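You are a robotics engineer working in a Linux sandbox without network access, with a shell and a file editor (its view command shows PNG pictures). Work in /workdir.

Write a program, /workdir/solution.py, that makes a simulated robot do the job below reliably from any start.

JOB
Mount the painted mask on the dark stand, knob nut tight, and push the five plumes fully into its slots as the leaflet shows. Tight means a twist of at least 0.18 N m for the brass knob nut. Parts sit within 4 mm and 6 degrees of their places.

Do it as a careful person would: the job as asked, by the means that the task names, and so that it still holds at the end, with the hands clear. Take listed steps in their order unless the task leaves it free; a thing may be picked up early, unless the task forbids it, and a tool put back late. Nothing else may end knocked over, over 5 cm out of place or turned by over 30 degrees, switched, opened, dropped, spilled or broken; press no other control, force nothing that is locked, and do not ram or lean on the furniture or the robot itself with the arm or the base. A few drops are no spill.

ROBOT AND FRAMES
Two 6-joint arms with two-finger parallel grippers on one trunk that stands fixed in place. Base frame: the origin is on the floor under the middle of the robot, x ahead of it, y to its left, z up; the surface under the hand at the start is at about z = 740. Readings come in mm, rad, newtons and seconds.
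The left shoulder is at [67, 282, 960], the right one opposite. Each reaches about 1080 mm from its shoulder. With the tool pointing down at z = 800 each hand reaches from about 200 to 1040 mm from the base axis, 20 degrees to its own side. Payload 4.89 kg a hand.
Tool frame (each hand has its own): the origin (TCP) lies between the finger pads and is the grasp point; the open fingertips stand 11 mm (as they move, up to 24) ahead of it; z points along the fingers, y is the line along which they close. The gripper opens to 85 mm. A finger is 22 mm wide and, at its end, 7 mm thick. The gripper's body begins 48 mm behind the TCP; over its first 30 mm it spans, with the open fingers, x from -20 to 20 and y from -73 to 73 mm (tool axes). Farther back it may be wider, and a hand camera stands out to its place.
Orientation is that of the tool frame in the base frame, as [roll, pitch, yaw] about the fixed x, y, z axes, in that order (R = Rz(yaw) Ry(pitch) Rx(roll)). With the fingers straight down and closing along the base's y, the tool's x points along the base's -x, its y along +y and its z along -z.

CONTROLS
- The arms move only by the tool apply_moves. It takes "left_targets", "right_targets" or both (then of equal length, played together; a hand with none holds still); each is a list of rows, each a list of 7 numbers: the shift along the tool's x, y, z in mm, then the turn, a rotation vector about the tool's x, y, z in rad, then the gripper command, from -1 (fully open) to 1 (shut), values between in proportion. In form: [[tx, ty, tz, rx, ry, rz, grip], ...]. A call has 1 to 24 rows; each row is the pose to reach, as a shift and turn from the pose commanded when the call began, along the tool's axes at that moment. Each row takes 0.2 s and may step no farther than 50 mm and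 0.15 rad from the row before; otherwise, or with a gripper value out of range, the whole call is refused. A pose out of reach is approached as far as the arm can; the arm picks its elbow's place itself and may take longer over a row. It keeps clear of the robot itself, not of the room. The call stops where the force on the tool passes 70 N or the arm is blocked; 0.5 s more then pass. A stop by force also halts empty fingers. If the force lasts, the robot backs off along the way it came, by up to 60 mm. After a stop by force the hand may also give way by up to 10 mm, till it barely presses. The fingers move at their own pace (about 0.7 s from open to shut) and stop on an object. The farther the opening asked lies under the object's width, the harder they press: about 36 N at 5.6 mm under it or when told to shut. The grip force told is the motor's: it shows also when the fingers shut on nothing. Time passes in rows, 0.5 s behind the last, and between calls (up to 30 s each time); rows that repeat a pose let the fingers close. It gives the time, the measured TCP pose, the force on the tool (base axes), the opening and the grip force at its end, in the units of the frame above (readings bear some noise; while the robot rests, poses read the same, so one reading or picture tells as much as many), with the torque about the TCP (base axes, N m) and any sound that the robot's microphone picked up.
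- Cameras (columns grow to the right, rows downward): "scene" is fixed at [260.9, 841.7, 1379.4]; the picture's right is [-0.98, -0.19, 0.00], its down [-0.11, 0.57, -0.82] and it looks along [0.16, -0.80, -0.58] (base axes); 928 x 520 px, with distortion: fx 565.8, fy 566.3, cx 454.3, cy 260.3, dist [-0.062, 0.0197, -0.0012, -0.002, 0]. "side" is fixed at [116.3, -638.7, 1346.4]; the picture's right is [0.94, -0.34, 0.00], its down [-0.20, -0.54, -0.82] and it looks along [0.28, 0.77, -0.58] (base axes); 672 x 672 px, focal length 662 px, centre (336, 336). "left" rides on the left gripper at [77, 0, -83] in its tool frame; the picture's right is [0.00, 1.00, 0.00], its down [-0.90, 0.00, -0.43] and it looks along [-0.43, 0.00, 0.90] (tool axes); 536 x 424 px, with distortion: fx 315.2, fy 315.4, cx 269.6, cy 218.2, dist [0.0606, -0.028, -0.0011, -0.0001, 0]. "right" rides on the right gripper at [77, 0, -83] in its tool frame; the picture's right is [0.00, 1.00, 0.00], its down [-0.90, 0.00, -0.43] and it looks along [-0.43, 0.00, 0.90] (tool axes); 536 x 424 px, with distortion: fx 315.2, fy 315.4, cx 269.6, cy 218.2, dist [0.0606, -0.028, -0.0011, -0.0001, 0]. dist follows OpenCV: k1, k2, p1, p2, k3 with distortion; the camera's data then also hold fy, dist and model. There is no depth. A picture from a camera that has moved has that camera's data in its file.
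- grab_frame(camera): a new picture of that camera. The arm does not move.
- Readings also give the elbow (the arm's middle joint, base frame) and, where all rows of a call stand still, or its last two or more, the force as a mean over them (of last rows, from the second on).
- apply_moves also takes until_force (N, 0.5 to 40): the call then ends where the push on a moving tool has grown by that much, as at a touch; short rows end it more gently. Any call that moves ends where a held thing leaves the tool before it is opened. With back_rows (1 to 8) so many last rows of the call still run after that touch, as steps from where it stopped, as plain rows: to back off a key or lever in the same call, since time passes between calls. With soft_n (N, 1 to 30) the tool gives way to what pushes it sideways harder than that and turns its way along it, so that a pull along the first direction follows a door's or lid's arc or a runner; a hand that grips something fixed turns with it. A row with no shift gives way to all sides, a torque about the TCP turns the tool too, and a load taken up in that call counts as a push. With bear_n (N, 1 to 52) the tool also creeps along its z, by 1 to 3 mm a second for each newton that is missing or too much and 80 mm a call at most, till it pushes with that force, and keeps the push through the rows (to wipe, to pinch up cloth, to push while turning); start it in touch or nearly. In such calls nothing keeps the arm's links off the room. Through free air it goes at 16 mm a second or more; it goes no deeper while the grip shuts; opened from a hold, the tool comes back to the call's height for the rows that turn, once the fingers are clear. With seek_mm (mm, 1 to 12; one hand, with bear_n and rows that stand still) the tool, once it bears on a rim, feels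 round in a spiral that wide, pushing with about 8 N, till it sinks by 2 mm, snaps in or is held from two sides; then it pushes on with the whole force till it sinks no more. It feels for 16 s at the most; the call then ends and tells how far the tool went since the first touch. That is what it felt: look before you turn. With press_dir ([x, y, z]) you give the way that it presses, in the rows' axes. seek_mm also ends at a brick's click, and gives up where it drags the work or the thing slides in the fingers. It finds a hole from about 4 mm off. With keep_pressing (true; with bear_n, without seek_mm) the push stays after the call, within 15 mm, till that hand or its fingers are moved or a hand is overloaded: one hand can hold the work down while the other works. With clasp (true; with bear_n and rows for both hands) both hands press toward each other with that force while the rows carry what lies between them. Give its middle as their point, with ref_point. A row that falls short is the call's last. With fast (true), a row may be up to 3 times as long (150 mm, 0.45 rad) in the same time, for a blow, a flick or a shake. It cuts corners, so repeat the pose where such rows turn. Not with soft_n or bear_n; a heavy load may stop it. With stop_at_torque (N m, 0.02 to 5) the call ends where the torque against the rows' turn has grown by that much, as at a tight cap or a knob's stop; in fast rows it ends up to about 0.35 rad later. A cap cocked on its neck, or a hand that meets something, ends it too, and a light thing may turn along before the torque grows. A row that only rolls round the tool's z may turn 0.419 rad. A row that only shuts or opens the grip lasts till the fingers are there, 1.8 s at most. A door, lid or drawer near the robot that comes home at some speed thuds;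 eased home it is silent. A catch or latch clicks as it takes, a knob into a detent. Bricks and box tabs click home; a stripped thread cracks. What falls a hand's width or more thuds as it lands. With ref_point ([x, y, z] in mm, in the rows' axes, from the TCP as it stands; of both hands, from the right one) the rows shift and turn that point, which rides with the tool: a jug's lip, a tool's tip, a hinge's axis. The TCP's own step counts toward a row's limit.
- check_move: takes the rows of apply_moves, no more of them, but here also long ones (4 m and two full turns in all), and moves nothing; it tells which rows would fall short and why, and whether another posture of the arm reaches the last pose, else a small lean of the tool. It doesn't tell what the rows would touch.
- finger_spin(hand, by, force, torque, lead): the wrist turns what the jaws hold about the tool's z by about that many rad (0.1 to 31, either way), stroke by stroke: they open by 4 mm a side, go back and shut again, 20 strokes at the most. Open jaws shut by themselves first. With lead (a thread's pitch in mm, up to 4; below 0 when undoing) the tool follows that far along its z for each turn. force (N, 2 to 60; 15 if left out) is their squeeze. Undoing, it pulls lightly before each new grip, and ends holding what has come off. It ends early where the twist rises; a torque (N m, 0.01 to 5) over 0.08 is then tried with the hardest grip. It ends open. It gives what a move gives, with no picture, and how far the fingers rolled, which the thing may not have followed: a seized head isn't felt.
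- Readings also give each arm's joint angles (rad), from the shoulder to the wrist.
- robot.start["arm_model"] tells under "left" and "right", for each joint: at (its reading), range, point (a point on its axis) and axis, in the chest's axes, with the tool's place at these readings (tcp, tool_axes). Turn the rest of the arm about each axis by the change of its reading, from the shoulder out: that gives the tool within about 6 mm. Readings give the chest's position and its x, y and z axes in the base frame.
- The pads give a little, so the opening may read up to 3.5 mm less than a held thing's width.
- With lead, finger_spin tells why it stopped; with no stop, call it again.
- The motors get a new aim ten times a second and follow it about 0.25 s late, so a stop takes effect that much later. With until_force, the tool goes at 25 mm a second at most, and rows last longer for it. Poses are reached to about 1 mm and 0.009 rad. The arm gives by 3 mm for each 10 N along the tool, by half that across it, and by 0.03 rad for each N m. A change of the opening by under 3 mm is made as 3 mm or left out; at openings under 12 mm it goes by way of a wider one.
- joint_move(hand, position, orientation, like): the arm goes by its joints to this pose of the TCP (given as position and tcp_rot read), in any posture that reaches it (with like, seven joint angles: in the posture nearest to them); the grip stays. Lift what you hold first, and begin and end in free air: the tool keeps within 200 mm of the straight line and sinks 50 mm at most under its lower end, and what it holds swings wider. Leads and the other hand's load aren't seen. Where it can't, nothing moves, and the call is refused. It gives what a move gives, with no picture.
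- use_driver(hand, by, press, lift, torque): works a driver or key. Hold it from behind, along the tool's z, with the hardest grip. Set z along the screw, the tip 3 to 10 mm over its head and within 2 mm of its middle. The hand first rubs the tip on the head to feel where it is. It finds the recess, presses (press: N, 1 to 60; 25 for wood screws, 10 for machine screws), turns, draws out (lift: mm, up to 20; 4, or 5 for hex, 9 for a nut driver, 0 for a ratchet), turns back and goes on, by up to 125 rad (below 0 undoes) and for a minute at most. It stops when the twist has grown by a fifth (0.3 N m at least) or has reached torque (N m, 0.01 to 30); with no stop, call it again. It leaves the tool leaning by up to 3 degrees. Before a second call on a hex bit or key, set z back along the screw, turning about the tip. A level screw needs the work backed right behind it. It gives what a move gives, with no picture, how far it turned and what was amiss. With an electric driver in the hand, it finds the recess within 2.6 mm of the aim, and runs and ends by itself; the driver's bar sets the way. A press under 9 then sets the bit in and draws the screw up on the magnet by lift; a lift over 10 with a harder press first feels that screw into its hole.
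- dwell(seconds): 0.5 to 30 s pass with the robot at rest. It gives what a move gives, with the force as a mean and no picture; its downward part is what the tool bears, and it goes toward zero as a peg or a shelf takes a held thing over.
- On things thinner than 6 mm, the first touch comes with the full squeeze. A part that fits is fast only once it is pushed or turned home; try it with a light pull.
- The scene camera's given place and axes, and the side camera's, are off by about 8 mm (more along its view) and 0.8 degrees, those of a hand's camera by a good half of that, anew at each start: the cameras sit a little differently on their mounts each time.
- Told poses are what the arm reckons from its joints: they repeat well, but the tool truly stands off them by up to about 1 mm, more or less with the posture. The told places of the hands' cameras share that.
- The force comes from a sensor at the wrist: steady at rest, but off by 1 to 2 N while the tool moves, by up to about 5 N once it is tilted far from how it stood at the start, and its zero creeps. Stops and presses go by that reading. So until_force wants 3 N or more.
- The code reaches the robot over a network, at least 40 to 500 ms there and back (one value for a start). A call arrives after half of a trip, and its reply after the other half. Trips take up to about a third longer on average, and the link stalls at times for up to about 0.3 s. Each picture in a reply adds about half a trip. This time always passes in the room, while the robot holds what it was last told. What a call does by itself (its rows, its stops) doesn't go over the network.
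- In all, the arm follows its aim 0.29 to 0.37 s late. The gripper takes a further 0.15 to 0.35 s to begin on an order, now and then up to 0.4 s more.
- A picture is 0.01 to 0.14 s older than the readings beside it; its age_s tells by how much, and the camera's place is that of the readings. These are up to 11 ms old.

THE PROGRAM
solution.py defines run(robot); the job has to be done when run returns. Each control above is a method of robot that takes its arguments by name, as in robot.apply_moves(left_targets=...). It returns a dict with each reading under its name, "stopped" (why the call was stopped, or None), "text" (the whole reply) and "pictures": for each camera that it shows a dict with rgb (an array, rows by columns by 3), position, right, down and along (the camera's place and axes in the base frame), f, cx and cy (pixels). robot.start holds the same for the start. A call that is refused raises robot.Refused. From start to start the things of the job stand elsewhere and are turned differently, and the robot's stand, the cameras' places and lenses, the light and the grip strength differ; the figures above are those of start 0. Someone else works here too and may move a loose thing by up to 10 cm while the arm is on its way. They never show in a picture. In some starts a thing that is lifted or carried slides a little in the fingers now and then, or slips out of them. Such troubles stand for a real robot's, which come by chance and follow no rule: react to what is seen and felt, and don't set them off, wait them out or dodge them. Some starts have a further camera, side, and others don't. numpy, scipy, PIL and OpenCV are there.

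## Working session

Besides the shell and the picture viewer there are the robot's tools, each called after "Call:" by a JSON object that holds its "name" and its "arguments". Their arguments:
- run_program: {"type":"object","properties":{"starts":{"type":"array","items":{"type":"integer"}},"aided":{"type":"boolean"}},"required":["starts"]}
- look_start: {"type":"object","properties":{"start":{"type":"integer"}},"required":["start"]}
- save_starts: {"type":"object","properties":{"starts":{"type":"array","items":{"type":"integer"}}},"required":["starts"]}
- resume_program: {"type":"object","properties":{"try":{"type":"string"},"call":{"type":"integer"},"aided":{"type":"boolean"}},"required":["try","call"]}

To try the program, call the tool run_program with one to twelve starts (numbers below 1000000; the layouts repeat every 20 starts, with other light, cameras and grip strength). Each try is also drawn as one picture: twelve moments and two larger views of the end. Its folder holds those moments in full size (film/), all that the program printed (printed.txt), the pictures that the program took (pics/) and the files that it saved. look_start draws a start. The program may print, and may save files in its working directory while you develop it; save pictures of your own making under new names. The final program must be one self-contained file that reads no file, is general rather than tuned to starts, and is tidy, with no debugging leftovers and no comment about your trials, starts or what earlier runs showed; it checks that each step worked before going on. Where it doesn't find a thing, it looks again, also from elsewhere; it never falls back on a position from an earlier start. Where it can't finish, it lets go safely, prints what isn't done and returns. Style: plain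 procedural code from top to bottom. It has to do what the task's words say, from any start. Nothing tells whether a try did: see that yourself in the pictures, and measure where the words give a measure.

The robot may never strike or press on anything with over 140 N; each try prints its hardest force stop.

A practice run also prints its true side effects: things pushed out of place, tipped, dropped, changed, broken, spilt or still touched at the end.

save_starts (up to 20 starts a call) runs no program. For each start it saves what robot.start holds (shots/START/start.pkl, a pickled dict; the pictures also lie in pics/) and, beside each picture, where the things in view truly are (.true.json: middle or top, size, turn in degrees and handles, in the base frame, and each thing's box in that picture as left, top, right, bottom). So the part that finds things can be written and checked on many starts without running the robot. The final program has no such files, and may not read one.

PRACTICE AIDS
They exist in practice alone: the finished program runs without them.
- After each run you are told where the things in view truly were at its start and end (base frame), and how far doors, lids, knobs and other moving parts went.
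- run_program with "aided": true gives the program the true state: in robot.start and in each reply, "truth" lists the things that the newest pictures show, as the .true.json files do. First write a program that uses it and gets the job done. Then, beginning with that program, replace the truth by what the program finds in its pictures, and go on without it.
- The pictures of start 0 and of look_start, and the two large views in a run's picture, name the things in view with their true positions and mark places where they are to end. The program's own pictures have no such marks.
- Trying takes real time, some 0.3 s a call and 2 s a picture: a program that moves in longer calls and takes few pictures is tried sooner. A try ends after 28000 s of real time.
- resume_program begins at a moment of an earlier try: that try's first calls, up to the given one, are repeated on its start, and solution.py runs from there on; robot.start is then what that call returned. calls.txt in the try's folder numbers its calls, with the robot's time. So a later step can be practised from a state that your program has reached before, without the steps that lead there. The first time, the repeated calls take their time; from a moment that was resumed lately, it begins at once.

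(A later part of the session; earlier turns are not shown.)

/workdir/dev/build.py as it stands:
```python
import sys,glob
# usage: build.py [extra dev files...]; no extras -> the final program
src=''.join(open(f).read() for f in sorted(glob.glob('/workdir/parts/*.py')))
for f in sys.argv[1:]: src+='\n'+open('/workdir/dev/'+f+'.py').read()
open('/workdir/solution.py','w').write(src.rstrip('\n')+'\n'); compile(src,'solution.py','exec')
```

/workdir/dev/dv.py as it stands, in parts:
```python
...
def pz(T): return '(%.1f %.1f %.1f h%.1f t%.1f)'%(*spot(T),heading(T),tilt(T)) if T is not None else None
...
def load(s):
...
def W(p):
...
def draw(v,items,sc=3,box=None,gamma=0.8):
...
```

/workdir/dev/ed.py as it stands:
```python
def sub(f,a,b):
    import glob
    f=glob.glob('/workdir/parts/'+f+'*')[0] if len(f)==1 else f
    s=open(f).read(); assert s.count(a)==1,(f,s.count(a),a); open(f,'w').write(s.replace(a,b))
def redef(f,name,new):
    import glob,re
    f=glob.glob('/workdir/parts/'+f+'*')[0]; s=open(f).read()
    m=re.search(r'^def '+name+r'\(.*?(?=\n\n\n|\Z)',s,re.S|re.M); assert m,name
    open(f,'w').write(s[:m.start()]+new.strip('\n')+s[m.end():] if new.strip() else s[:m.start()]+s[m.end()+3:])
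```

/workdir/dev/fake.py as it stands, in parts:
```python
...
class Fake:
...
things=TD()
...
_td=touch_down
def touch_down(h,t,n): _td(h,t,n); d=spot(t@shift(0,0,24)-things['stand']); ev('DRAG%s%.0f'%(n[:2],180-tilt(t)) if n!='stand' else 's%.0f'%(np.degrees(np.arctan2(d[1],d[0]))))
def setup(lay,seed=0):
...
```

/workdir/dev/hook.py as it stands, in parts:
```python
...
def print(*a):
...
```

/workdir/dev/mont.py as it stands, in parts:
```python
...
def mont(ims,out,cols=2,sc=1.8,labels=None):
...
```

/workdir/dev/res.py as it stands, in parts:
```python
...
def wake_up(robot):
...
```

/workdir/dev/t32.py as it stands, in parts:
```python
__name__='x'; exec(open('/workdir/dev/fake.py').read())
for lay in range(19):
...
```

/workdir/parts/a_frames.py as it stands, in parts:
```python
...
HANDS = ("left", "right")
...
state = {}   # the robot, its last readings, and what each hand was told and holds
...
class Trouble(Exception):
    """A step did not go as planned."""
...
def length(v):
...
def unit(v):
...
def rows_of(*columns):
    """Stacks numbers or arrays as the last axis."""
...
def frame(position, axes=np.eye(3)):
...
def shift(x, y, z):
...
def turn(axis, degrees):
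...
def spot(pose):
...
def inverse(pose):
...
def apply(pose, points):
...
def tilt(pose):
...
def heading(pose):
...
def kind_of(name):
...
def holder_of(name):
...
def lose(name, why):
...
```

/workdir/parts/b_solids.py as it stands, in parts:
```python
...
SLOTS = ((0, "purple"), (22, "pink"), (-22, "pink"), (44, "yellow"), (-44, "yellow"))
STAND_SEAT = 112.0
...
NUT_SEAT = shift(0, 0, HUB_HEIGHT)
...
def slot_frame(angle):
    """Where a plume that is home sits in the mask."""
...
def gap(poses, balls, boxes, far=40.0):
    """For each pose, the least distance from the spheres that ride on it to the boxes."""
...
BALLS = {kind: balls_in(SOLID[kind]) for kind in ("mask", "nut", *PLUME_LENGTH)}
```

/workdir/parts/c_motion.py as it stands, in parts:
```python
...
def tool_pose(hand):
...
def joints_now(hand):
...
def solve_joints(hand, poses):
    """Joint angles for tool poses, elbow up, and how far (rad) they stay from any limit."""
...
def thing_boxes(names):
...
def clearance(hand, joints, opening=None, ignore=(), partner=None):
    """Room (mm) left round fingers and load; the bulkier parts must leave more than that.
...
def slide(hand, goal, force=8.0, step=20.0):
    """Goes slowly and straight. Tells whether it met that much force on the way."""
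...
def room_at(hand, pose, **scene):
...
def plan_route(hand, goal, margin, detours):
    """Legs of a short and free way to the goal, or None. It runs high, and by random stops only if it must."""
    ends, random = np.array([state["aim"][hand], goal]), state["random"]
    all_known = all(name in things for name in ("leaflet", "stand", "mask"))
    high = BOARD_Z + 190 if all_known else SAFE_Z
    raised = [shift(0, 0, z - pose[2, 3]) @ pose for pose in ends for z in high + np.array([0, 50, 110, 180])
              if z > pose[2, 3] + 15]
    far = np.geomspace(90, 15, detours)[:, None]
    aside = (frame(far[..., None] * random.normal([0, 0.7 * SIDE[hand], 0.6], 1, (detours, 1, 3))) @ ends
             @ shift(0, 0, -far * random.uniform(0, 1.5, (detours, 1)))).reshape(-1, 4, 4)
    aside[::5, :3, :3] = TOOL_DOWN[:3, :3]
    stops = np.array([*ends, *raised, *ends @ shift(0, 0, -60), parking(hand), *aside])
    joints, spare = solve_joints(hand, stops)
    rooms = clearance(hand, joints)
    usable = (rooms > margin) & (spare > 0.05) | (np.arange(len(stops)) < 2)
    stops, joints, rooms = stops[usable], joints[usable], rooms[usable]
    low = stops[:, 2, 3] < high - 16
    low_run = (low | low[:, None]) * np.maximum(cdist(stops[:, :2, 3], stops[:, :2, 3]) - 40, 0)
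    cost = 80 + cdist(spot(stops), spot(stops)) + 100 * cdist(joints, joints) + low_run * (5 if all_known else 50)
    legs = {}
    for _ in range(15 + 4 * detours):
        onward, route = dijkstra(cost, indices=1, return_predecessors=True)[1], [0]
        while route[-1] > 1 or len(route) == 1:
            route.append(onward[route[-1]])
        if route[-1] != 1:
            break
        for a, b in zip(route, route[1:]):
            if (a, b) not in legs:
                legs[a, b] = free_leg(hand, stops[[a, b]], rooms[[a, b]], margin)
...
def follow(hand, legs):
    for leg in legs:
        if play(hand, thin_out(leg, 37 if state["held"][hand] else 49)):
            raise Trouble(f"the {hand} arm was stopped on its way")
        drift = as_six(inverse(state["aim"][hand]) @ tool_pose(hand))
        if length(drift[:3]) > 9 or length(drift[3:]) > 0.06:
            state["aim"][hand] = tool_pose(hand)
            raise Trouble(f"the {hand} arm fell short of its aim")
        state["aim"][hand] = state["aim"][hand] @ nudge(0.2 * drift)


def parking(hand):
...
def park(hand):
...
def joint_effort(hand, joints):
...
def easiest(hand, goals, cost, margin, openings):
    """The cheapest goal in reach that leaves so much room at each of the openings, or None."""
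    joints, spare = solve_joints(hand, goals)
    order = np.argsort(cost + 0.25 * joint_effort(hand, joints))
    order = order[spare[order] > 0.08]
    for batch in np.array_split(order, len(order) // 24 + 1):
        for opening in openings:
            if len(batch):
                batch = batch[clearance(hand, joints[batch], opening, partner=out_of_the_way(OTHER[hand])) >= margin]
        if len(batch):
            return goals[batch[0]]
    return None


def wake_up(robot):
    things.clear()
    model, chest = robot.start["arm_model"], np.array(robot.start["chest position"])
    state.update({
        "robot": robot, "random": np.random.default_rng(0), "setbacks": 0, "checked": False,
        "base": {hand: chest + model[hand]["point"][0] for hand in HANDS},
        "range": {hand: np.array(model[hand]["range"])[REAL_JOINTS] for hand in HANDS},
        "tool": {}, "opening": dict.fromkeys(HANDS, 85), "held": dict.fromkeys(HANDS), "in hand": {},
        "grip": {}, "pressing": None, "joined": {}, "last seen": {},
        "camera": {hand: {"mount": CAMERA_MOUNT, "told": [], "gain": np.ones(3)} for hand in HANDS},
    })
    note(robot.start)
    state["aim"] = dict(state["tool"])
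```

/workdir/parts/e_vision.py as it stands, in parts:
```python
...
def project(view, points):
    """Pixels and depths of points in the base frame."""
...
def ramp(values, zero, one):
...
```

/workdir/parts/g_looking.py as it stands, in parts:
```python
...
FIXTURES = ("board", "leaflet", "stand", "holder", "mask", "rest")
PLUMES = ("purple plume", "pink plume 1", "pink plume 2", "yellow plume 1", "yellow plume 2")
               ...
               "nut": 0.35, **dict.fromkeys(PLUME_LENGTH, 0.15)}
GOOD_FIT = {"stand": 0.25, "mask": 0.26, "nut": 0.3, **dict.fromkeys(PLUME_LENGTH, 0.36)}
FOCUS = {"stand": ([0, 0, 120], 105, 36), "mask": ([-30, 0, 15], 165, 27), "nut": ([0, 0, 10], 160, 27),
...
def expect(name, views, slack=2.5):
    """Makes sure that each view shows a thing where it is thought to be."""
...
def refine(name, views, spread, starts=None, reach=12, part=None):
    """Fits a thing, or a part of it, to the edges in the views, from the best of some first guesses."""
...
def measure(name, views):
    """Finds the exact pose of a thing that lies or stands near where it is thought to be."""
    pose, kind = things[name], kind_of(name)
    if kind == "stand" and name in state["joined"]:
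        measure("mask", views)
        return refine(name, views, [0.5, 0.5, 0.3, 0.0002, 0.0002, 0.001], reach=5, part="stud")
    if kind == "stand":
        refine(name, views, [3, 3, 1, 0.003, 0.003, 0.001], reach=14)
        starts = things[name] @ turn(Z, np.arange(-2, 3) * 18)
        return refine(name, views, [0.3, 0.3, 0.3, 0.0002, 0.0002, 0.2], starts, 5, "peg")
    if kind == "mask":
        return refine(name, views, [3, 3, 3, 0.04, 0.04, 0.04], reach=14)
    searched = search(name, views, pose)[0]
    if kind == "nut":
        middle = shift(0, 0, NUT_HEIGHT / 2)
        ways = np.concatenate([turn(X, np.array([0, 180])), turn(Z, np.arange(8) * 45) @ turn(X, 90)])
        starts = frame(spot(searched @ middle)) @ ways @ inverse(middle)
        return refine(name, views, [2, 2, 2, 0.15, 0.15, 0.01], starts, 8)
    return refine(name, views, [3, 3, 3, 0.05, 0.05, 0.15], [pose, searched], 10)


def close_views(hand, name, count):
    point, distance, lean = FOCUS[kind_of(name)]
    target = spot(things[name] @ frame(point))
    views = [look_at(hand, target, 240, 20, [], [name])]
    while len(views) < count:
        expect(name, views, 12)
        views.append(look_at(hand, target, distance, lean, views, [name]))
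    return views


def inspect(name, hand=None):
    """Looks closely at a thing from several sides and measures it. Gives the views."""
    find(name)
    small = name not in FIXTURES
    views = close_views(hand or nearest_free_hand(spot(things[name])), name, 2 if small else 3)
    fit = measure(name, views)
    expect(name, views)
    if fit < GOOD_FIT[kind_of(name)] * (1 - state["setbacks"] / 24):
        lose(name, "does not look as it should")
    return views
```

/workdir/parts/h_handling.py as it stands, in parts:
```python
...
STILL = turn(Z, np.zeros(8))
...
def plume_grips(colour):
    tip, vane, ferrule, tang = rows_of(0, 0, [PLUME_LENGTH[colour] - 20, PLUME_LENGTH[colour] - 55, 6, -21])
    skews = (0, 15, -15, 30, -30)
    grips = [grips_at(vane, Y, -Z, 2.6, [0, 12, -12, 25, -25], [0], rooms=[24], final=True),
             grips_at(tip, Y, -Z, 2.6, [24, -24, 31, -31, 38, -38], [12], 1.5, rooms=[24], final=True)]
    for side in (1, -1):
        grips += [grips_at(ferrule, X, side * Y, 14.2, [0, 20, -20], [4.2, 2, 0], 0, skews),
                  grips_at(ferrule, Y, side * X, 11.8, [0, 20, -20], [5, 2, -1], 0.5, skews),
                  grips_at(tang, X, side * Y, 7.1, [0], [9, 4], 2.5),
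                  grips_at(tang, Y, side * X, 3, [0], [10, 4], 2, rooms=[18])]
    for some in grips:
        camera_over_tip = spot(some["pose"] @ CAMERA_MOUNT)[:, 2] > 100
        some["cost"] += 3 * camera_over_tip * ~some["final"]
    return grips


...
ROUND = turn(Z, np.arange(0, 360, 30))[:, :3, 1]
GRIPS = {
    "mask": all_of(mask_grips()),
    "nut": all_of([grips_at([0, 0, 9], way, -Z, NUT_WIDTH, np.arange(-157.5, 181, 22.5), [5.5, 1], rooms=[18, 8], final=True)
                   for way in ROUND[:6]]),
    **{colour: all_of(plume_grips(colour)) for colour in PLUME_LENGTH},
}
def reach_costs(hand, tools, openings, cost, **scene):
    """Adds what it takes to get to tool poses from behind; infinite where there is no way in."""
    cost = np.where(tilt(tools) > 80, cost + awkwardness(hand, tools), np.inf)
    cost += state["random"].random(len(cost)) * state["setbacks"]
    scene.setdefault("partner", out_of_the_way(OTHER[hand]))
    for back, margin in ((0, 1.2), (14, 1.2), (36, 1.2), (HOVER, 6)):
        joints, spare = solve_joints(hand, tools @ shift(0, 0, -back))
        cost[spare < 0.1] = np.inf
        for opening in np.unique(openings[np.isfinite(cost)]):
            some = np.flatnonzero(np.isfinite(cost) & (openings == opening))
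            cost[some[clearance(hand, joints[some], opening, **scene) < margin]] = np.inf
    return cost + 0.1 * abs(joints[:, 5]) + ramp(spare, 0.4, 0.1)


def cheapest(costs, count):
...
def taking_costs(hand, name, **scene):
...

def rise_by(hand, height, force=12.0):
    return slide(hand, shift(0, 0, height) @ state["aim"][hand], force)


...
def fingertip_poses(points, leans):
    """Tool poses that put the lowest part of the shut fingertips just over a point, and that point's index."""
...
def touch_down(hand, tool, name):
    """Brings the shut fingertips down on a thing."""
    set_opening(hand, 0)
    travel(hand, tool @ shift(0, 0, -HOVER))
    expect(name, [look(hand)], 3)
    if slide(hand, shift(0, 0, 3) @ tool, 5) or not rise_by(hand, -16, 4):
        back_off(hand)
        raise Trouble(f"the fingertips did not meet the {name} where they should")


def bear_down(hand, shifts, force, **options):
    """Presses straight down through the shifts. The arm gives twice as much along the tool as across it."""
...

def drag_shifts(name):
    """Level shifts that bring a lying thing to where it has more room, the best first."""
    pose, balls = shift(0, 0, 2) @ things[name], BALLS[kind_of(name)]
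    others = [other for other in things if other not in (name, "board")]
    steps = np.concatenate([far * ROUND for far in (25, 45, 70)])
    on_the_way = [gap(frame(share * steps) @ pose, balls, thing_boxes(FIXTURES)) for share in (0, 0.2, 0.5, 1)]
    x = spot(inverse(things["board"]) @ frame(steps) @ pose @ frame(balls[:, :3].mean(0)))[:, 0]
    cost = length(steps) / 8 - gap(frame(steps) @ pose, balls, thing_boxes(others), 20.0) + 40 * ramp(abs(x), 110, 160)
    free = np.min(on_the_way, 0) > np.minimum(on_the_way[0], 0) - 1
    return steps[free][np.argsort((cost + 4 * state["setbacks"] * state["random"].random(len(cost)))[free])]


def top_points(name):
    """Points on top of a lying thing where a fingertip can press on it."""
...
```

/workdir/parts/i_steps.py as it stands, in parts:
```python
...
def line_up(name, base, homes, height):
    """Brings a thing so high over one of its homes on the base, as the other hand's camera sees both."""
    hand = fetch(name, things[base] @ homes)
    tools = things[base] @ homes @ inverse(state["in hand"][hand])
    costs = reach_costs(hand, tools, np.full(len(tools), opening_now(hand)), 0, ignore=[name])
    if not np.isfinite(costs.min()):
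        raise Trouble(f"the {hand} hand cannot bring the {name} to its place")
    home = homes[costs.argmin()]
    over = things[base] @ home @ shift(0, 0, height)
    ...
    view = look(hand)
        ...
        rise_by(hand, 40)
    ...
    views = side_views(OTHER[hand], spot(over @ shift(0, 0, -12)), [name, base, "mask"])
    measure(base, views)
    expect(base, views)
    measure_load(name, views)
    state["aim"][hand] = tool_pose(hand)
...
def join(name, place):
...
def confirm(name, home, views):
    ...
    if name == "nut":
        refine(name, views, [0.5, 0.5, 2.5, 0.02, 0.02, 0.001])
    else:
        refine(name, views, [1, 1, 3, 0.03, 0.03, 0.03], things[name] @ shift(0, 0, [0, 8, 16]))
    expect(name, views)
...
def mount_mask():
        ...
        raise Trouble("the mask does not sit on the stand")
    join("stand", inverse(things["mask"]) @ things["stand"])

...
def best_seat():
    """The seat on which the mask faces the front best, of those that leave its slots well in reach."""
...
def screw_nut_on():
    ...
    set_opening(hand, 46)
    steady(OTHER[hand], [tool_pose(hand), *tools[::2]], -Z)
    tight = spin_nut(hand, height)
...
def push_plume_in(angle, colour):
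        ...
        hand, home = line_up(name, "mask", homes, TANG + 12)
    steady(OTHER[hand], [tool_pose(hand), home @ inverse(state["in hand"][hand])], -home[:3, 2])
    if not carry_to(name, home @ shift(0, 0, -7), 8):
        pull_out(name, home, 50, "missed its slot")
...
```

```bash
cd /workdir && export OMP_NUM_THREADS=1 OPENBLAS_NUM_THREADS=1 && python3 - <<'E'
exec(open('dev/ed.py').read())
redef('a','locate','''
def levelled(mask):
    """A seated mask's pose without the droop that the play on the peg allows."""
    return frame(spot(mask) + 8 * (mask[:3, 2] - Z)) @ turn(Z, heading(mask))


def locate(name, pose):
    """Notes where a thing is. All that is joined to the mask goes with it, though the stand stays upright."""
    things[name] = pose
    if holder_of(name):
        state["in hand"][holder_of(name)] = inverse(state["tool"][holder_of(name)]) @ pose
    if name == "mask":
        for other, joint in state["joined"].items():
            things[other] = (levelled(pose) if other == "stand" else pose) @ joint
''')
sub('i','join("stand", inverse(things["mask"]) @ things["stand"])','join("stand", shift(0, 0, -STAND_SEAT))')
# one checked measurement for all callers
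sub('g','''def close_views(hand, name, count):''','''def identify(name, views):
    """Measures a thing, and makes sure that the views bear the result out."""
    fit = measure(name, views)
    expect(name, views)
    if fit < GOOD_FIT[kind_of(name)] * (1 - state["setbacks"] / 24):
        lose(name, "does not look as it should")


def close_views(hand, name, count):''')
sub('g','''    fit = measure(name, views)
    expect(name, views)
    if fit < GOOD_FIT[kind_of(name)] * (1 - state["setbacks"] / 24):
        lose(name, "does not look as it should")
    return views''','''    identify(name, views)
    return views''')
sub('g','"mask": 0.26,','"mask": 0.23,')
sub('g','''        measure("mask", views)
        return refine''','''        identify("mask", views)
        return refine''')
sub('i','''    measure(base, views)
    expect(base, views)
''','''    identify(base, views)
''')
sub('i','''    measure("mask", views)
    expect("mask", views)
    return views''','''    identify("mask", views)
    return views''')
sub('i','''    measure("mask", views)
    expect("mask", views)
    for name''','''    identify("mask", views)
    for name''')
sub('i','''        refine(name, views, [0.5, 0.5, 2.5, 0.02, 0.02, 0.001])
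''','''        refine(name, views, [0.5, 0.5, 2.5, 0.02, 0.02, 0.001], goal @ shift(0, 0, [0, 4]))
''')
sub('i','things[name] @ shift(0, 0, [0, 8, 16]))','goal @ shift(0, 0, [0, 8, 16]))')
sub('h','''def rise_by(hand, height, force=12.0):
    return slide(hand, shift(0, 0, height) @ state["aim"][hand], force)''','''def rise_by(hand, height, force=12.0, step=20.0):
    return slide(hand, shift(0, 0, height) @ state["aim"][hand], force, step)''')
sub('h','not rise_by(hand, -16, 4):','not rise_by(hand, -18, 4, 1):')
redef('h','steady','''
def steady(hand, partner, push, radius, force):
    """Holds the stand's foot down on the side that a push would lift, out of the way of the partner's poses.

    Pressed near its rim the foot resists tipping best, near its middle turning.
    """
    points = apply(things["stand"], radius * ROUND + 19 * Z)
    tools, index = fingertip_poses(points, [25, 40, 55])
    to_middle = unit(spot(things["stand"])[:2] - points[index, :2])
    inward = (tools[:, :2, 2] * to_middle).sum(1)
    cost = np.where(inward > 0.75 * length(tools[:, :2, 2]), -2 * inward - 2 * to_middle @ push[:2], np.inf)
    cost = reach_costs(hand, tools, 0 * index, cost, partner=partner)
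    for best in cheapest(cost, 40):
        if room_at(hand, tools[best], opening=0, ignore=["stand", "board"], partner=partner) > 10:
            touch_down(hand, tools[best], "stand")
            bear_down(hand, STILL, force, keep_pressing=True)
            return
    raise Trouble("no hand can hold the stand down")
''')
sub('i','*tools[::2]], -Z)','*tools[::2]], -Z, 34, 32)')
sub('i','-home[:3, 2])\n    if not carry_to','-home[:3, 2], 52, 20)\n    if not carry_to')
sub('dev/fake.py',"'s%.0f'%(np.degrees(np.arctan2(d[1],d[0])))","'s%.0f/%.0f'%(np.degrees(np.arctan2(d[1],d[0])),180-tilt(t))")
E
python3 dev/build.py hook; (python3 dev/fake.py "[9,6]" &  python3 dev/fake.py "[5,18]"; wait)
```

```text
L9 yaw22 t1337 n399 cpu92 L:ma0.0|L:nu1.5|s-99/40|R:pu0.0|>L0|s-69/40|DRAGpi0|R:pi0.0|>L0|s-129/40|R:pi0.0|>L0|s-6/40|DRAGye0|R:ye2.4|>L2|s-129/40|R:ye0.8|>L0|s-6/40
L5 yaw22 t1225 n373 cpu118 L:ma0.0|L:nu1.5|s-39/55|R:pu0.3|>L0|s-36/40|L:pi0.0|>R0|s-9/40|R:pi1.1|>L0|s24/40|L:ye1.8|>R0|s-39/40|R:ye0.0|>L0|s24/40
L6 yaw-37 t1237 n376 cpu89 L:ma0.0|L:nu0.0|s-98/55|R:pu0.6|>L0|s-98/40|L:pi0.0|>R0|s-68/40|R:pi0.0|>L0|s25/40|DRAGye0|L:ye0.5|>R0|s-101/40|R:ye0.0|>L0|s25/40
L18 yaw-35 t1316 n403 cpu168 L:ma0.0|L:nu1.5|s-61/40|R:pu0.6|>L0|s-66/40|DRAGpi0|L:pi0.6|>R0|s-69/40|R:pi0.0|>L0|s-2/40|L:ye1.8|>R0|!left arm finds no free way.@steady/touch_/touch_/travel/travel|!left arm finds no free way.@line_u/side_v/look_a/travel/travel|s-99/40|R:ye0.0|>L0|s28/40
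```

```bash
cd /workdir && export OMP_NUM_THREADS=1 OPENBLAS_NUM_THREADS=1 && cat dev/t27.py; ls -t /tmp/fail_* | head -3
```

```text
exec(open('/workdir/dev/dv.py').read())
for f in sorted(glob.glob('/tmp/fail_*'))[:14]:
    h,g,s,t=pickle.load(open(f,'rb')); state.update(s); things.clear(); things.update(t)
    a=state['aim'][h]; J=solve_joints(h,np.array([a,g]))
    print(f[10:],h,pz(a),pz(g),'room %.0f %.0f'%(room_at(h,a),room_at(h,g)),J[0].ravel(),J[1])
    for P in (a,g):
        print('   up',np.array([room_at(h,shift(0,0,d)@P) for d in (30,60,100,150)]).round(),'back',np.array([room_at(h,P@shift(0,0,-d)) for d in (30,60,100,150)]).round(),'spare back',solve_joints(h,P@shift(0,0,-np.array([60,150])))[1],end='')
    print()
/tmp/fail_18_304.pkl
/tmp/fail_18_296.pkl
/tmp/fail_9_421.pkl
```

```bash
cd /workdir && export OMP_NUM_THREADS=1 OPENBLAS_NUM_THREADS=1 && ls /tmp/fail_* | grep -v "_18_304\|_18_296" | xargs rm; python3 dev/t27.py; python3 - <<'E'
exec(open('/workdir/dev/dv.py').read())
h,g,s,t=pickle.load(open('/tmp/fail_18_296.pkl','rb')); state.update(s); things.clear(); things.update(t)
print(pz(tool_pose('right')),joints_now('right'),pz(things['mask']))
for k in range(4):
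    t0=time.time(); r=plan_route(h,g,14/3,60); print(r and len(r),round(time.time()-t0))
E
```

```text
18_296.pkl left (146.6 194.2 964.1 h104.2 t133.8) (320.3 85.8 844.4 h120.0 t140.0) room 30 40 [ 1.32 -0.63  2.76  2.5   2.3  -0.01  0.71  0.45  1.82  1.6   1.78 -0.26] [0.1  0.97]
   up [22. 25. 23. 32.] back [35. 39. 38. 39.] spare back [0.23 0.38]   up [40. 40. 40. 40.] back [40. 40. 40. 40.] spare back [0.98 1.  ]
18_304.pkl left (283.4 118.5 925.4 h51.4 t115.1) (147.1 195.7 964.1 h103.2 t133.8) room 21 38 [ 0.64  0.51  1.64  1.02  1.68 -1.4   1.31 -0.65  2.77  2.52  2.29 -0.04] [1.07 0.09]
   up [25. 35. 29. 40.] back [34. 40. 40. 40.] spare back [1.08 0.69]   up [37. 29. 26. 35.] back [40. 40. 38. 39.] spare back [0.2  0.37]
(205.4 131.0 946.1 h-125.0 t148.0) [1.11 0.17 2.2  2.92 1.65 0.13] (298.9 182.6 860.0 h-35.0 t0.0)
3 6
None 13
None 10
None 11
```

```bash
cd /workdir && export OMP_NUM_THREADS=1 OPENBLAS_NUM_THREADS=1 && python3 - <<'E'
exec(open('dev/ed.py').read())
sub('c','order = np.argsort(cost + 0.25 * joint_effort(hand, joints))','order = np.argsort(cost + 0.25 * joint_effort(hand, joints) + 2 * ramp(spare, 0.4, 0.08))')
E
python3 dev/build.py hook; (python3 dev/fake.py "[9,15]" &  python3 dev/fake.py "[18,17]"; wait)
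```

```text
L18 yaw-35 t1199 n363 cpu78 L:ma0.0|L:nu1.5|s-61/40|R:pu0.6|>L0|s-66/40|DRAGpi0|L:pi0.6|>R0|s-69/40|R:pi0.0|>L0|s-2/40|L:ye1.8|>R0|s-99/40|R:ye0.0|>L0|s28/40
L9 yaw22 t1284 n389 cpu80 L:ma0.0|L:nu1.5|s-99/40|R:pu0.0|>L0|s-69/40|DRAGpi0|R:pi0.0|>L0|s-129/40|R:pi0.0|>L0|s-6/40|DRAGye0|R:ye2.4|>L2|s-129/40|R:ye0.8|>L0|s-6/40
L15 yaw-15 t1316 n403 cpu116 L:ma0.0|L:nu0.0|s-78/40|R:pu0.6|>L0|s-77/40|DRAGye20|L:pi0.0|>R0|s-47/40|R:pi0.0|>L0|s47/40|L:ye0.3|>R0|!left arm finds no free way.@steady/touch_/touch_/travel/travel|s-76/55|R:ye0.0|>L0|s47/40
L17 yaw-33 t1246 n371 cpu205 L:ma0.0|L:nu0.0|s-63/55|R:pu0.8|>L0|s-93/40|L:pi0.0|>R0|s-63/40|R:pi0.0|>L0|s30/40|L:ye0.3|>R0|s-96/40|!fingers find no room round the y@line_u/fetch/grasp/make_r|!fingers find no room round the y@line_u/fetch/grasp/make_r|!fingers find no room round the y@line_u/fetch/grasp/make_r|!fingers find no room round the y@line_u/fetch/grasp/make_r|!fingers find no room round the y@line_u/fetch/grasp/make_r|!fingers find no room round the y@line_u/fetch/grasp/make_r|!fingers find no room round the y@line_u/fetch/grasp/make_r|!fingers find no room round the y@line_u/fetch/grasp/make_r|!h a yellow plume into the slot a@|!ck the whole.@
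```

```bash
cd /workdir && export OMP_NUM_THREADS=1 OPENBLAS_NUM_THREADS=1 && rm /tmp/fail_18*; python3 dev/t27.py; cat > dev/t35.py <<'E'
__name__='x'; exec(open('/workdir/dev/fake.py').read())
P=builtins.print
lay=17; setup(lay); R=Fake(lay); wake_up(R); things.update(TRUE)
for n in things: P(n,pz(things[n]),things[n][:3,2].round(2))
for h in HANDS: park(h)
things['mask']=best_seat(); join('stand',shift(0,0,-STAND_SEAT)); join('nut',NUT_SEAT)
for n in PLUMES: P(n,[round(taking_costs(h,n).min(),1) for h in HANDS])
for n,(a,c) in zip(PLUMES[:3],SLOTS): join(n,slot_frame(a))
for n in PLUMES[3:]:
    P(n,[round(taking_costs(h,n).min(),1) for h in HANDS]); tools,index=fingertip_poses(top_points(n),[0,20,40])
    for h in HANDS:
        c=reach_costs(h,tools,0*index,index/4,ignore=[n]); P(h,[(i,np.isfinite(c[index==i]).sum()) for i in range(4)])
    P(drag_shifts(n)[:12].round().tolist())
E
python3 dev/t35.py; python3 -c "
import cv2
im=cv2.imread('/workdir/shots/17/pics/000_scene.png'); print(im.shape); cv2.imwrite('/workdir/dev/v.png',cv2.resize(im[140:400,300:660],None,fx=2.5,fy=2.5,interpolation=cv2.INTER_CUBIC))"
```

```text
15_302.pkl left (96.7 141.5 988.8 h113.4 t133.8) (333.5 37.6 829.2 h120.0 t125.0) room 18 40 [ 1.58 -0.37  2.47  2.05  2.38  0.58  0.78  0.72  1.49  1.26  1.79 -0.16] [0.37 0.96]
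   up [18. 18. 18. 18.] back [18. 17. 16. 16.] spare back [0.39 0.44]   up [40. 40. 40. 39.] back [40. 40. 40. 21.] spare back [0.92 0.52]
board (404.1 81.9 749.0 h-1.2 t0.0) [0. 0. 1.]
leaflet (636.2 145.5 740.0 h-7.0 t0.0) [0. 0. 1.]
stand (400.6 54.4 749.0 h57.0 t0.0) [0. 0. 1.]
holder (389.6 -169.4 749.0 h-1.3 t0.0) [0. 0. 1.]
mask (439.9 315.9 828.3 h-1.4 t0.9) [0.01 0.01 1.  ]
rest (440.6 313.3 749.0 h-1.2 t0.0) [0. 0. 1.]
purple plume (335.0 -158.0 756.4 h-41.3 t81.4) [-0.72  0.68  0.15]
pink plume 1 (327.6 -52.1 755.4 h-61.0 t93.3) [-0.87 -0.48 -0.06]
pink plume 2 (311.1 -265.4 755.5 h16.2 t93.2) [-0.28  0.96 -0.05]
yellow plume 1 (221.5 40.5 747.7 h-167.5 t88.5) [ 0.21 -0.98  0.03]
yellow plume 2 (403.9 -334.8 750.8 h-174.0 t60.4) [-0.12  0.86  0.49]
nut (255.8 132.8 749.0 h0.0 t0.0) [0. 0. 1.]
purple plume [np.float64(3.4), np.float64(0.8)]
pink plume 1 [np.float64(0.3), np.float64(-0.1)]
pink plume 2 [np.float64(0.6), np.float64(0.1)]
yellow plume 1 [np.float64(inf), np.float64(inf)]
yellow plume 2 [np.float64(1.9), np.float64(-0.6)]
yellow plume 1 [np.float64(inf), np.float64(inf)]
left [(0, np.int64(62)), (1, np.int64(62)), (2, np.int64(55)), (3, np.int64(58))]
right [(0, np.int64(56)), (1, np.int64(68)), (2, np.int64(66)), (3, np.int64(71))]
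[[0.0, 25.0, 0.0], [-12.0, 22.0, 0.0], [-22.0, 13.0, 0.0], [-25.0, 0.0, 0.0], [-22.0, -12.0, 0.0], [-12.0, -22.0, 0.0], [-0.0, -25.0, 0.0], [0.0, 45.0, 0.0], [-22.0, 39.0, 0.0], [-39.0, 23.0, 0.0], [-45.0, 0.0, 0.0], [-39.0, -22.0, 0.0]]
yellow plume 2 [np.float64(1.9), np.float64(-0.6)]
left [(0, np.int64(81)), (1, np.int64(79)), (2, np.int64(87)), (3, np.int64(89))]
right [(0, np.int64(110)), (1, np.int64(112)), (2, np.int64(124)), (3, np.int64(124))]
[[-0.0, -45.0, 0.0], [23.0, -39.0, 0.0], [-22.0, -39.0, 0.0], [-0.0, -25.0, 0.0], [-12.0, -22.0, 0.0], [13.0, -22.0, 0.0], [-61.0, -35.0, 0.0], [-35.0, -61.0, 0.0], [70.0, -0.0, 0.0], [61.0, -35.0, 0.0], [-0.0, -70.0, 0.0], [35.0, -61.0, 0.0]]
(520, 928, 3)
```

View /workdir/dev/v.png

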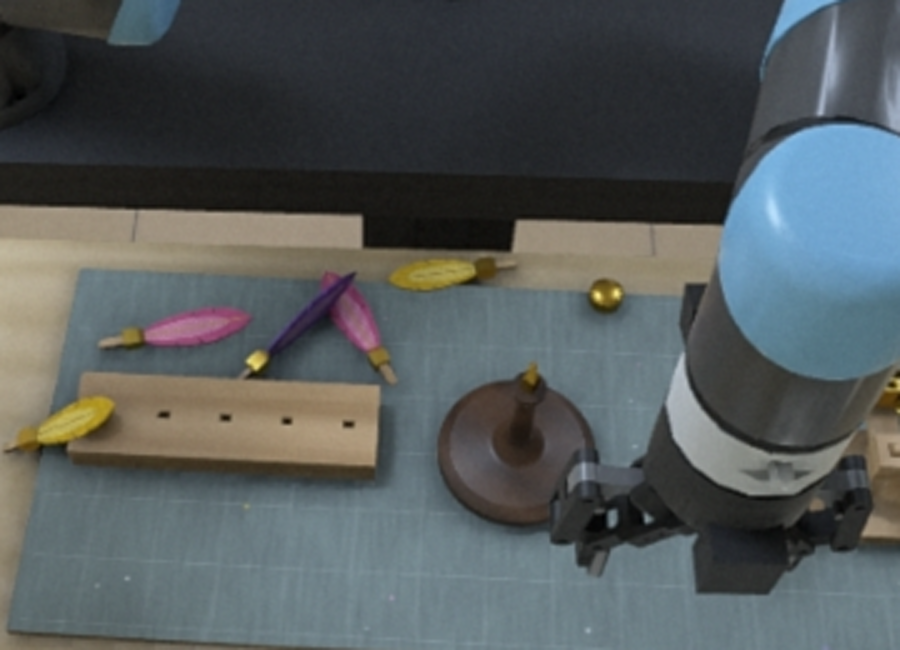

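```bash
cd /workdir && export OMP_NUM_THREADS=1 OPENBLAS_NUM_THREADS=1 && sed -n 108,176p parts/b_solids.py; cat >> dev/t35.py <<'E'
n='yellow plume 1'; G=GRIPS['yellow']; T=things[n]@G['pose']
for h in HANDS:
  for k in np.flatnonzero((tilt(T)>140)&(G['cost']<1.2))[:60:3]:
    row=[]
    for back in (0,14,36,65):
        j,sp=solve_joints(h,(T[k]@shift(0,0,-back))[None]); row+=['%.2f/%.0f/%.0f'%(sp[0],clearance(h,j,G['opening'][k])[0],clearance(h,j,G['opening'][k],ignore=list(things))[0])]
    P(h,k,pz(T[k]),G['opening'][k],*row)
E
python3 dev/t35.py | tail -n +26
```

```text
TABLE = box((180, 1400), (-2000, 1000), (TABLE_Z - 60, TABLE_Z))
TRUNK = [box((-150, 175), (-560, 560), (600, 810)), box((-190, 10), (-60, 60), (600, 2000))]


def fingertip(opening):
    """How far the fingertips stand ahead of the TCP."""
    return np.sqrt(57.5 ** 2 - (opening / 2 - 5.7) ** 2) - 33.05


def finger_boxes(opening):
    tip, inner = fingertip(opening), opening / 2
    boxes = []
    for side in (1, -1):
        boxes += [box((-11, 11), (side * inner, side * (inner + 7)), (tip - 37.5, tip)),
                  box((-8, 8), (side * (inner + 5), side * (inner + 12)), (tip - 40, tip - 7)),
                  bar((0, side * (inner + 8), tip - 11), (0, side * (inner + 28), tip - 47), X, 10, 4)]
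    return boxes


def body_boxes(opening):
    """The gripper behind its fingers, with the hand camera."""
    tip, inner = fingertip(opening), opening / 2
    boxes = [box((-20, 20), (-25, 25), (-62, -48)), box((-20, 20), (-40, 40), (-100, -62)),
             box((-36, 36), (-36, 36), (-205, -97)), box((-57, -30), (-18, 18), (-126, -84)),
             bar((35, 0, -120), (75, 0, -102), Y, 8, 7), box((-18, 18), (-15, 15), (-29, 1), CAMERA_MOUNT)]
    for side in (1, -1):
        knuckle, elbow = (0, side * (inner + 7.5), tip - 44.5), (0, side * (inner + 25.5), tip - 51)
        boxes += [box((-19, 19), (side * (inner + 1), side * (inner + 14)), (tip - 51, tip - 38)),
                  box((-14, 14), (side * (inner + 14), side * (inner + 32)), (tip - 58, tip - 43)),
                  bar(knuckle, (0, side * 13.2, -77.5), X, 19, 6),
                  bar(elbow, (0, side * (58 + opening / 14), -72 - opening / 4), X, 14, 8)]
    return boxes


def balls_in(boxes, corners=True):
    """Spheres (x, y, z, radius) that fill the boxes."""
    balls = []
    for pose, half in boxes:
        radius = half.min()
        counts = np.ceil(2 * (half - radius) / max(1.4 * radius, 6)).astype(int) + 1
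        inside = grid(*[np.linspace(-h, h, n) for h, n in zip(half - radius, counts)])
        balls.append(rows_of(*apply(pose, rows_of(*inside)).T, radius))
        if corners:
            balls.append(rows_of(*apply(pose, rows_of(*grid(*zip(-half, half)))).T, 0))
    return np.concatenate(balls)


def box_distance(points, half):
    outside = np.abs(points) - half
    return length(np.maximum(outside, 0)) + np.minimum(outside.max(-1), 0)


def gap(poses, balls, boxes, far=40.0):
    """For each pose, the least distance from the spheres that ride on it to the boxes."""
    least = np.full(len(poses), far)
    middle = (balls[:, :3].min(0, keepdims=True) + balls[:, :3].max(0)) / 2
    reach = (length(balls[:, :3] - middle) + balls[:, 3]).max()
    for pose, half in boxes:
        local = inverse(pose) @ poses
        near = (box_distance(apply(local, middle)[:, 0], half) - reach < least) & (least > -12)
        if near.any():
            distance = box_distance(apply(local[near], balls[:, :3]), half) - balls[:, 3]
            least[near] = np.minimum(least[near], distance.min(1))
    return least


BALLS = {kind: balls_in(SOLID[kind]) for kind in ("mask", "nut", *PLUME_LENGTH)}


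left 22 (219.9 34.5 767.9 h-77.7 t171.8) 28.2 0.35/-19/-19 0.35/-14/-14 0.34/-1/-1 0.33/11/11
left 25 (219.9 34.5 767.9 h102.3 t171.8) 21.2 0.43/-19/-19 0.44/-14/-14 0.45/1/1 0.47/15/15
left 30 (225.1 35.7 767.9 h-77.7 t172.9) 28.2 0.47/-3/-3 0.48/3/3 0.50/17/17 0.52/21/30
left 43 (219.6 34.5 770.0 h102.3 t171.8) 28.2 0.43/-17/-17 0.44/-13/-13 0.45/-1/-1 0.47/12/12
left 62 (219.3 34.5 772.0 h-77.7 t171.8) 28.2 0.35/-17/-17 0.35/-14/-14 0.34/-0/-0 0.33/12/12
left 83 (218.6 41.3 766.5 h99.4 t157.1) 28.2 0.20/-25/-25 0.18/-21/-21 0.16/-8/-8 0.15/4/4
left 86 (213.7 39.9 765.1 h-80.6 t148.6) 28.2 0.22/-37/-37 0.21/-35/-35 0.18/-22/-22 0.16/-12/-12
left 91 (213.7 39.9 765.1 h99.4 t148.6) 28.2 0.22/-37/-37 0.21/-35/-35 0.18/-22/-22 0.16/-12/-12
left 143 (221.6 27.8 766.8 h105.2 t159.9) 28.2 0.70/-16/-16 0.72/-13/-13 0.75/-3/-3 0.80/16/16
left 151 (216.5 26.9 765.4 h105.2 t150.6) 28.2 0.68/-33/-33 0.70/-28/-28 0.73/-20/-20 0.74/-6/-6
right 22 (219.9 34.5 767.9 h-77.7 t171.8) 28.2 0.61/-19/-19 0.62/-14/-14 0.62/-1/-1 0.64/11/11
right 25 (219.9 34.5 767.9 h102.3 t171.8) 21.2 0.61/-19/-19 0.62/-14/-14 0.62/1/1 0.64/15/15
right 30 (225.1 35.7 767.9 h-77.7 t172.9) 28.2 0.72/-3/-3 0.73/3/3 0.75/17/17 0.78/21/30
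right 43 (219.6 34.5 770.0 h102.3 t171.8) 28.2 0.61/-17/-17 0.62/-13/-13 0.63/-1/-1 0.64/12/12
right 62 (219.3 34.5 772.0 h-77.7 t171.8) 28.2 0.61/-17/-17 0.62/-14/-14 0.63/-0/-0 0.64/12/12
right 83 (218.6 41.3 766.5 h99.4 t157.1) 28.2 0.51/-25/-25 0.50/-21/-21 0.49/-8/-8 0.47/4/4
right 86 (213.7 39.9 765.1 h-80.6 t148.6) 28.2 0.64/-37/-37 0.64/-35/-35 0.65/-22/-22 0.65/-25/-25
right 91 (213.7 39.9 765.1 h99.4 t148.6) 28.2 0.47/-37/-37 0.45/-35/-35 0.43/-22/-22 0.39/-25/-25
right 143 (221.6 27.8 766.8 h105.2 t159.9) 28.2 0.40/-16/-16 0.39/-13/-13 0.38/-3/-3 0.36/16/16
right 151 (216.5 26.9 765.4 h105.2 t150.6) 28.2 0.35/-33/-33 0.33/-28/-28 0.30/-20/-20 0.26/-6/-6
```

```bash
cd /workdir && export OMP_NUM_THREADS=1 OPENBLAS_NUM_THREADS=1 && cat > dev/t36.py <<'E'
from dv import *
L=load('013_29'); ims=[]; idx=[123,139,122,36,138,150]
for i in idx:
    v=W(L[i]); im=draw(v,[],1,None,0.5)
    for (x,z),col in (((175,810),(0,0,255)),((175,760),(0,255,0))):
        u,d=project(v,rows_of(x,np.arange(-560,560,8),z))
        for p in u[d>30]: cv2.circle(im,tuple(p.round().astype(int).tolist()),1,col,-1)
    ims.append(im); print(i,spot(v['pose']))
mont(ims,'dev/v.png',3,1,list(map(str,idx)))
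E
python3 dev/t36.py
```

```text
123 [ 274.67 -175.55  961.64]
139 [ 293.19 -281.05  936.87]
122 [ 283.07 -124.24  921.19]
36 [243.67 485.25 898.85]
138 [ 380.17 -186.33  920.13]
150 [ 283.33  478.79 1198.49]
```

View /workdir/dev/v.png

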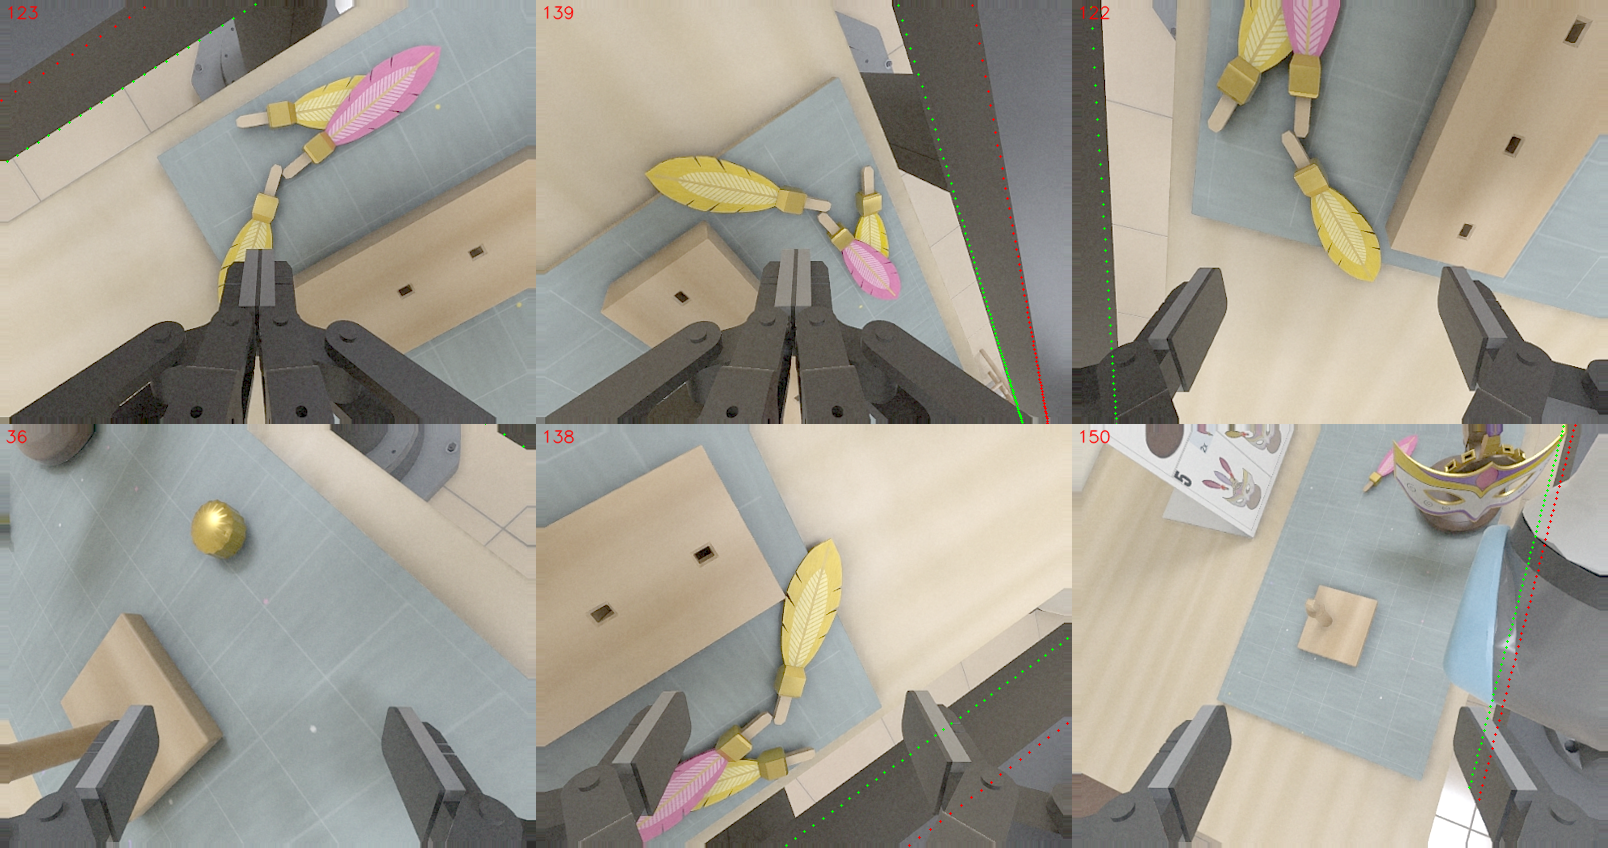

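```bash
cd /workdir && export OMP_NUM_THREADS=1 OPENBLAS_NUM_THREADS=1 && python3 - <<'E'
exec(open('dev/ed.py').read())
sub('h','skews = (0, 15, -15, 30, -30)','skews = range(-30, 31, 10)')
sub('h','''            cost[some[clearance(hand, joints[some], opening, **scene) < margin]] = np.inf
''','''            lack = np.maximum(margin - clearance(hand, joints[some], opening, **scene), 0)
            cost[some] += np.where(lack > state["setbacks"] / 2, np.inf, 5 * lack)
''')
redef('h','drag_shifts','''
def drag_shifts(name):
    """Level shifts that give a lying thing more room, the best first. None leads toward the table's edge."""
    pose, balls = shift(0, 0, 2) @ things[name], BALLS[kind_of(name)]
    others = [other for other in things if other not in (name, "board")]
    steps = np.concatenate([far * ROUND for far in (25, 45, 70)])
    on_the_way = [gap(frame(share * steps) @ pose, balls, thing_boxes(FIXTURES)) for share in (0, 0.2, 0.5, 1)]
    x = spot(inverse(things["board"]) @ frame(steps) @ pose @ frame(balls[:, :3].mean(0)))[:, 0]
    cost = length(steps) / 8 - gap(frame(steps) @ pose, balls, thing_boxes(others), 20.0) + 40 * ramp(abs(x), 110, 160)
    free = (np.min(on_the_way, 0) > np.minimum(on_the_way[0], 0) - 1) & (x > min(x.mean() - 3, -130))
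    return steps[free][np.argsort((cost + 4 * state["setbacks"] * state["random"].random(len(cost)))[free])]
''')
sub('c','parking(hand), *aside])','parking(hand), *state["trail"][hand][-8:], *aside])')
sub('c','range(15 + 4 * detours)','range(40 + 4 * detours)')
sub('c','''    for leg in legs:
        if play''','''    for leg in legs:
        state["trail"][hand].append(leg[0])
        if play''')
sub('c','''"joined": {}, "last seen": {},''','''"joined": {}, "last seen": {}, "trail": {hand: [] for hand in HANDS},''')
sub('c','''"""Legs of a short and free way to the goal, or None. It runs high, and by random stops only if it must."""''','''"""Legs of a short and free way to the goal, or None. It runs high, if need be by earlier or random stops."""''')
E
python3 dev/build.py hook; rm -f /tmp/fail_*; (python3 dev/fake.py "[15,9,16]" &  python3 dev/fake.py "[17,18,14]"; wait)
```

```text
L15 yaw-15 t1258 n380 cpu78 L:ma0.0|L:nu0.0|s-78/40|R:pu0.6|>L0|s-77/40|DRAGye20|L:pi0.0|>R0|s-47/40|R:pi0.0|>L0|s47/40|L:ye0.8|>R0|s-76/55|R:ye0.0|>L0|s47/40
L17 yaw-33 t1309 n399 cpu109 L:ma0.0|L:nu0.0|s-63/55|R:pu0.8|>L0|s-93/40|L:pi0.0|>R0|s-63/40|R:pi0.0|>L0|s30/40|L:ye0.3|>R0|s-96/40|!fingers find no room round the y@line_u/fetch/grasp/make_r|DRAGye0|R:ye2.6|>L0|s-3/40
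L9 yaw22 t1270 n380 cpu85 L:ma0.0|L:nu1.5|s-99/40|R:pu0.0|>L0|s-69/40|DRAGpi0|R:pi0.0|>L0|s-129/40|R:pi0.0|>L0|s-6/40|DRAGye0|R:ye0.0|>L2|s-129/40|R:ye0.5|>L0|s-6/40
L18 yaw-35 t1232 n370 cpu80 L:ma0.0|L:nu1.5|s-61/40|R:pu0.6|>L0|s-66/40|DRAGpi0|L:pi0.6|>R0|s-69/40|R:pi0.0|>L0|s-2/40|L:ye1.4|>R0|s-99/40|R:ye0.0|>L0|s28/40
L14 yaw-2 t1330 n413 cpu105 L:ma0.0|L:nu0.0|s-62/55|R:pu0.0|>L0|s-62/40|DRAGpi0|L:pi0.0|>R0|s-35/40|R:pi0.0|>L0|s1/40|L:ye0.6|>R0|s-65/40|DRAGye20|R:ye0.6|>L0|s32/25
L16 yaw-19 t1400 n439 cpu144 L:ma0.0|R:nu0.0|!left arm finds no free way.@set_nu/line_u/side_v/look_a/travel/travel|s-47/40|R:pu1.1|>L0|s-78/40|L:pi1.1|>R0|s-51/40|DRAGpi20|R:pi4.4|>L0|s12/40|L:ye1.4|>R0|s-51/40|L:ye0.0|>R2|>L0|s45/40
```

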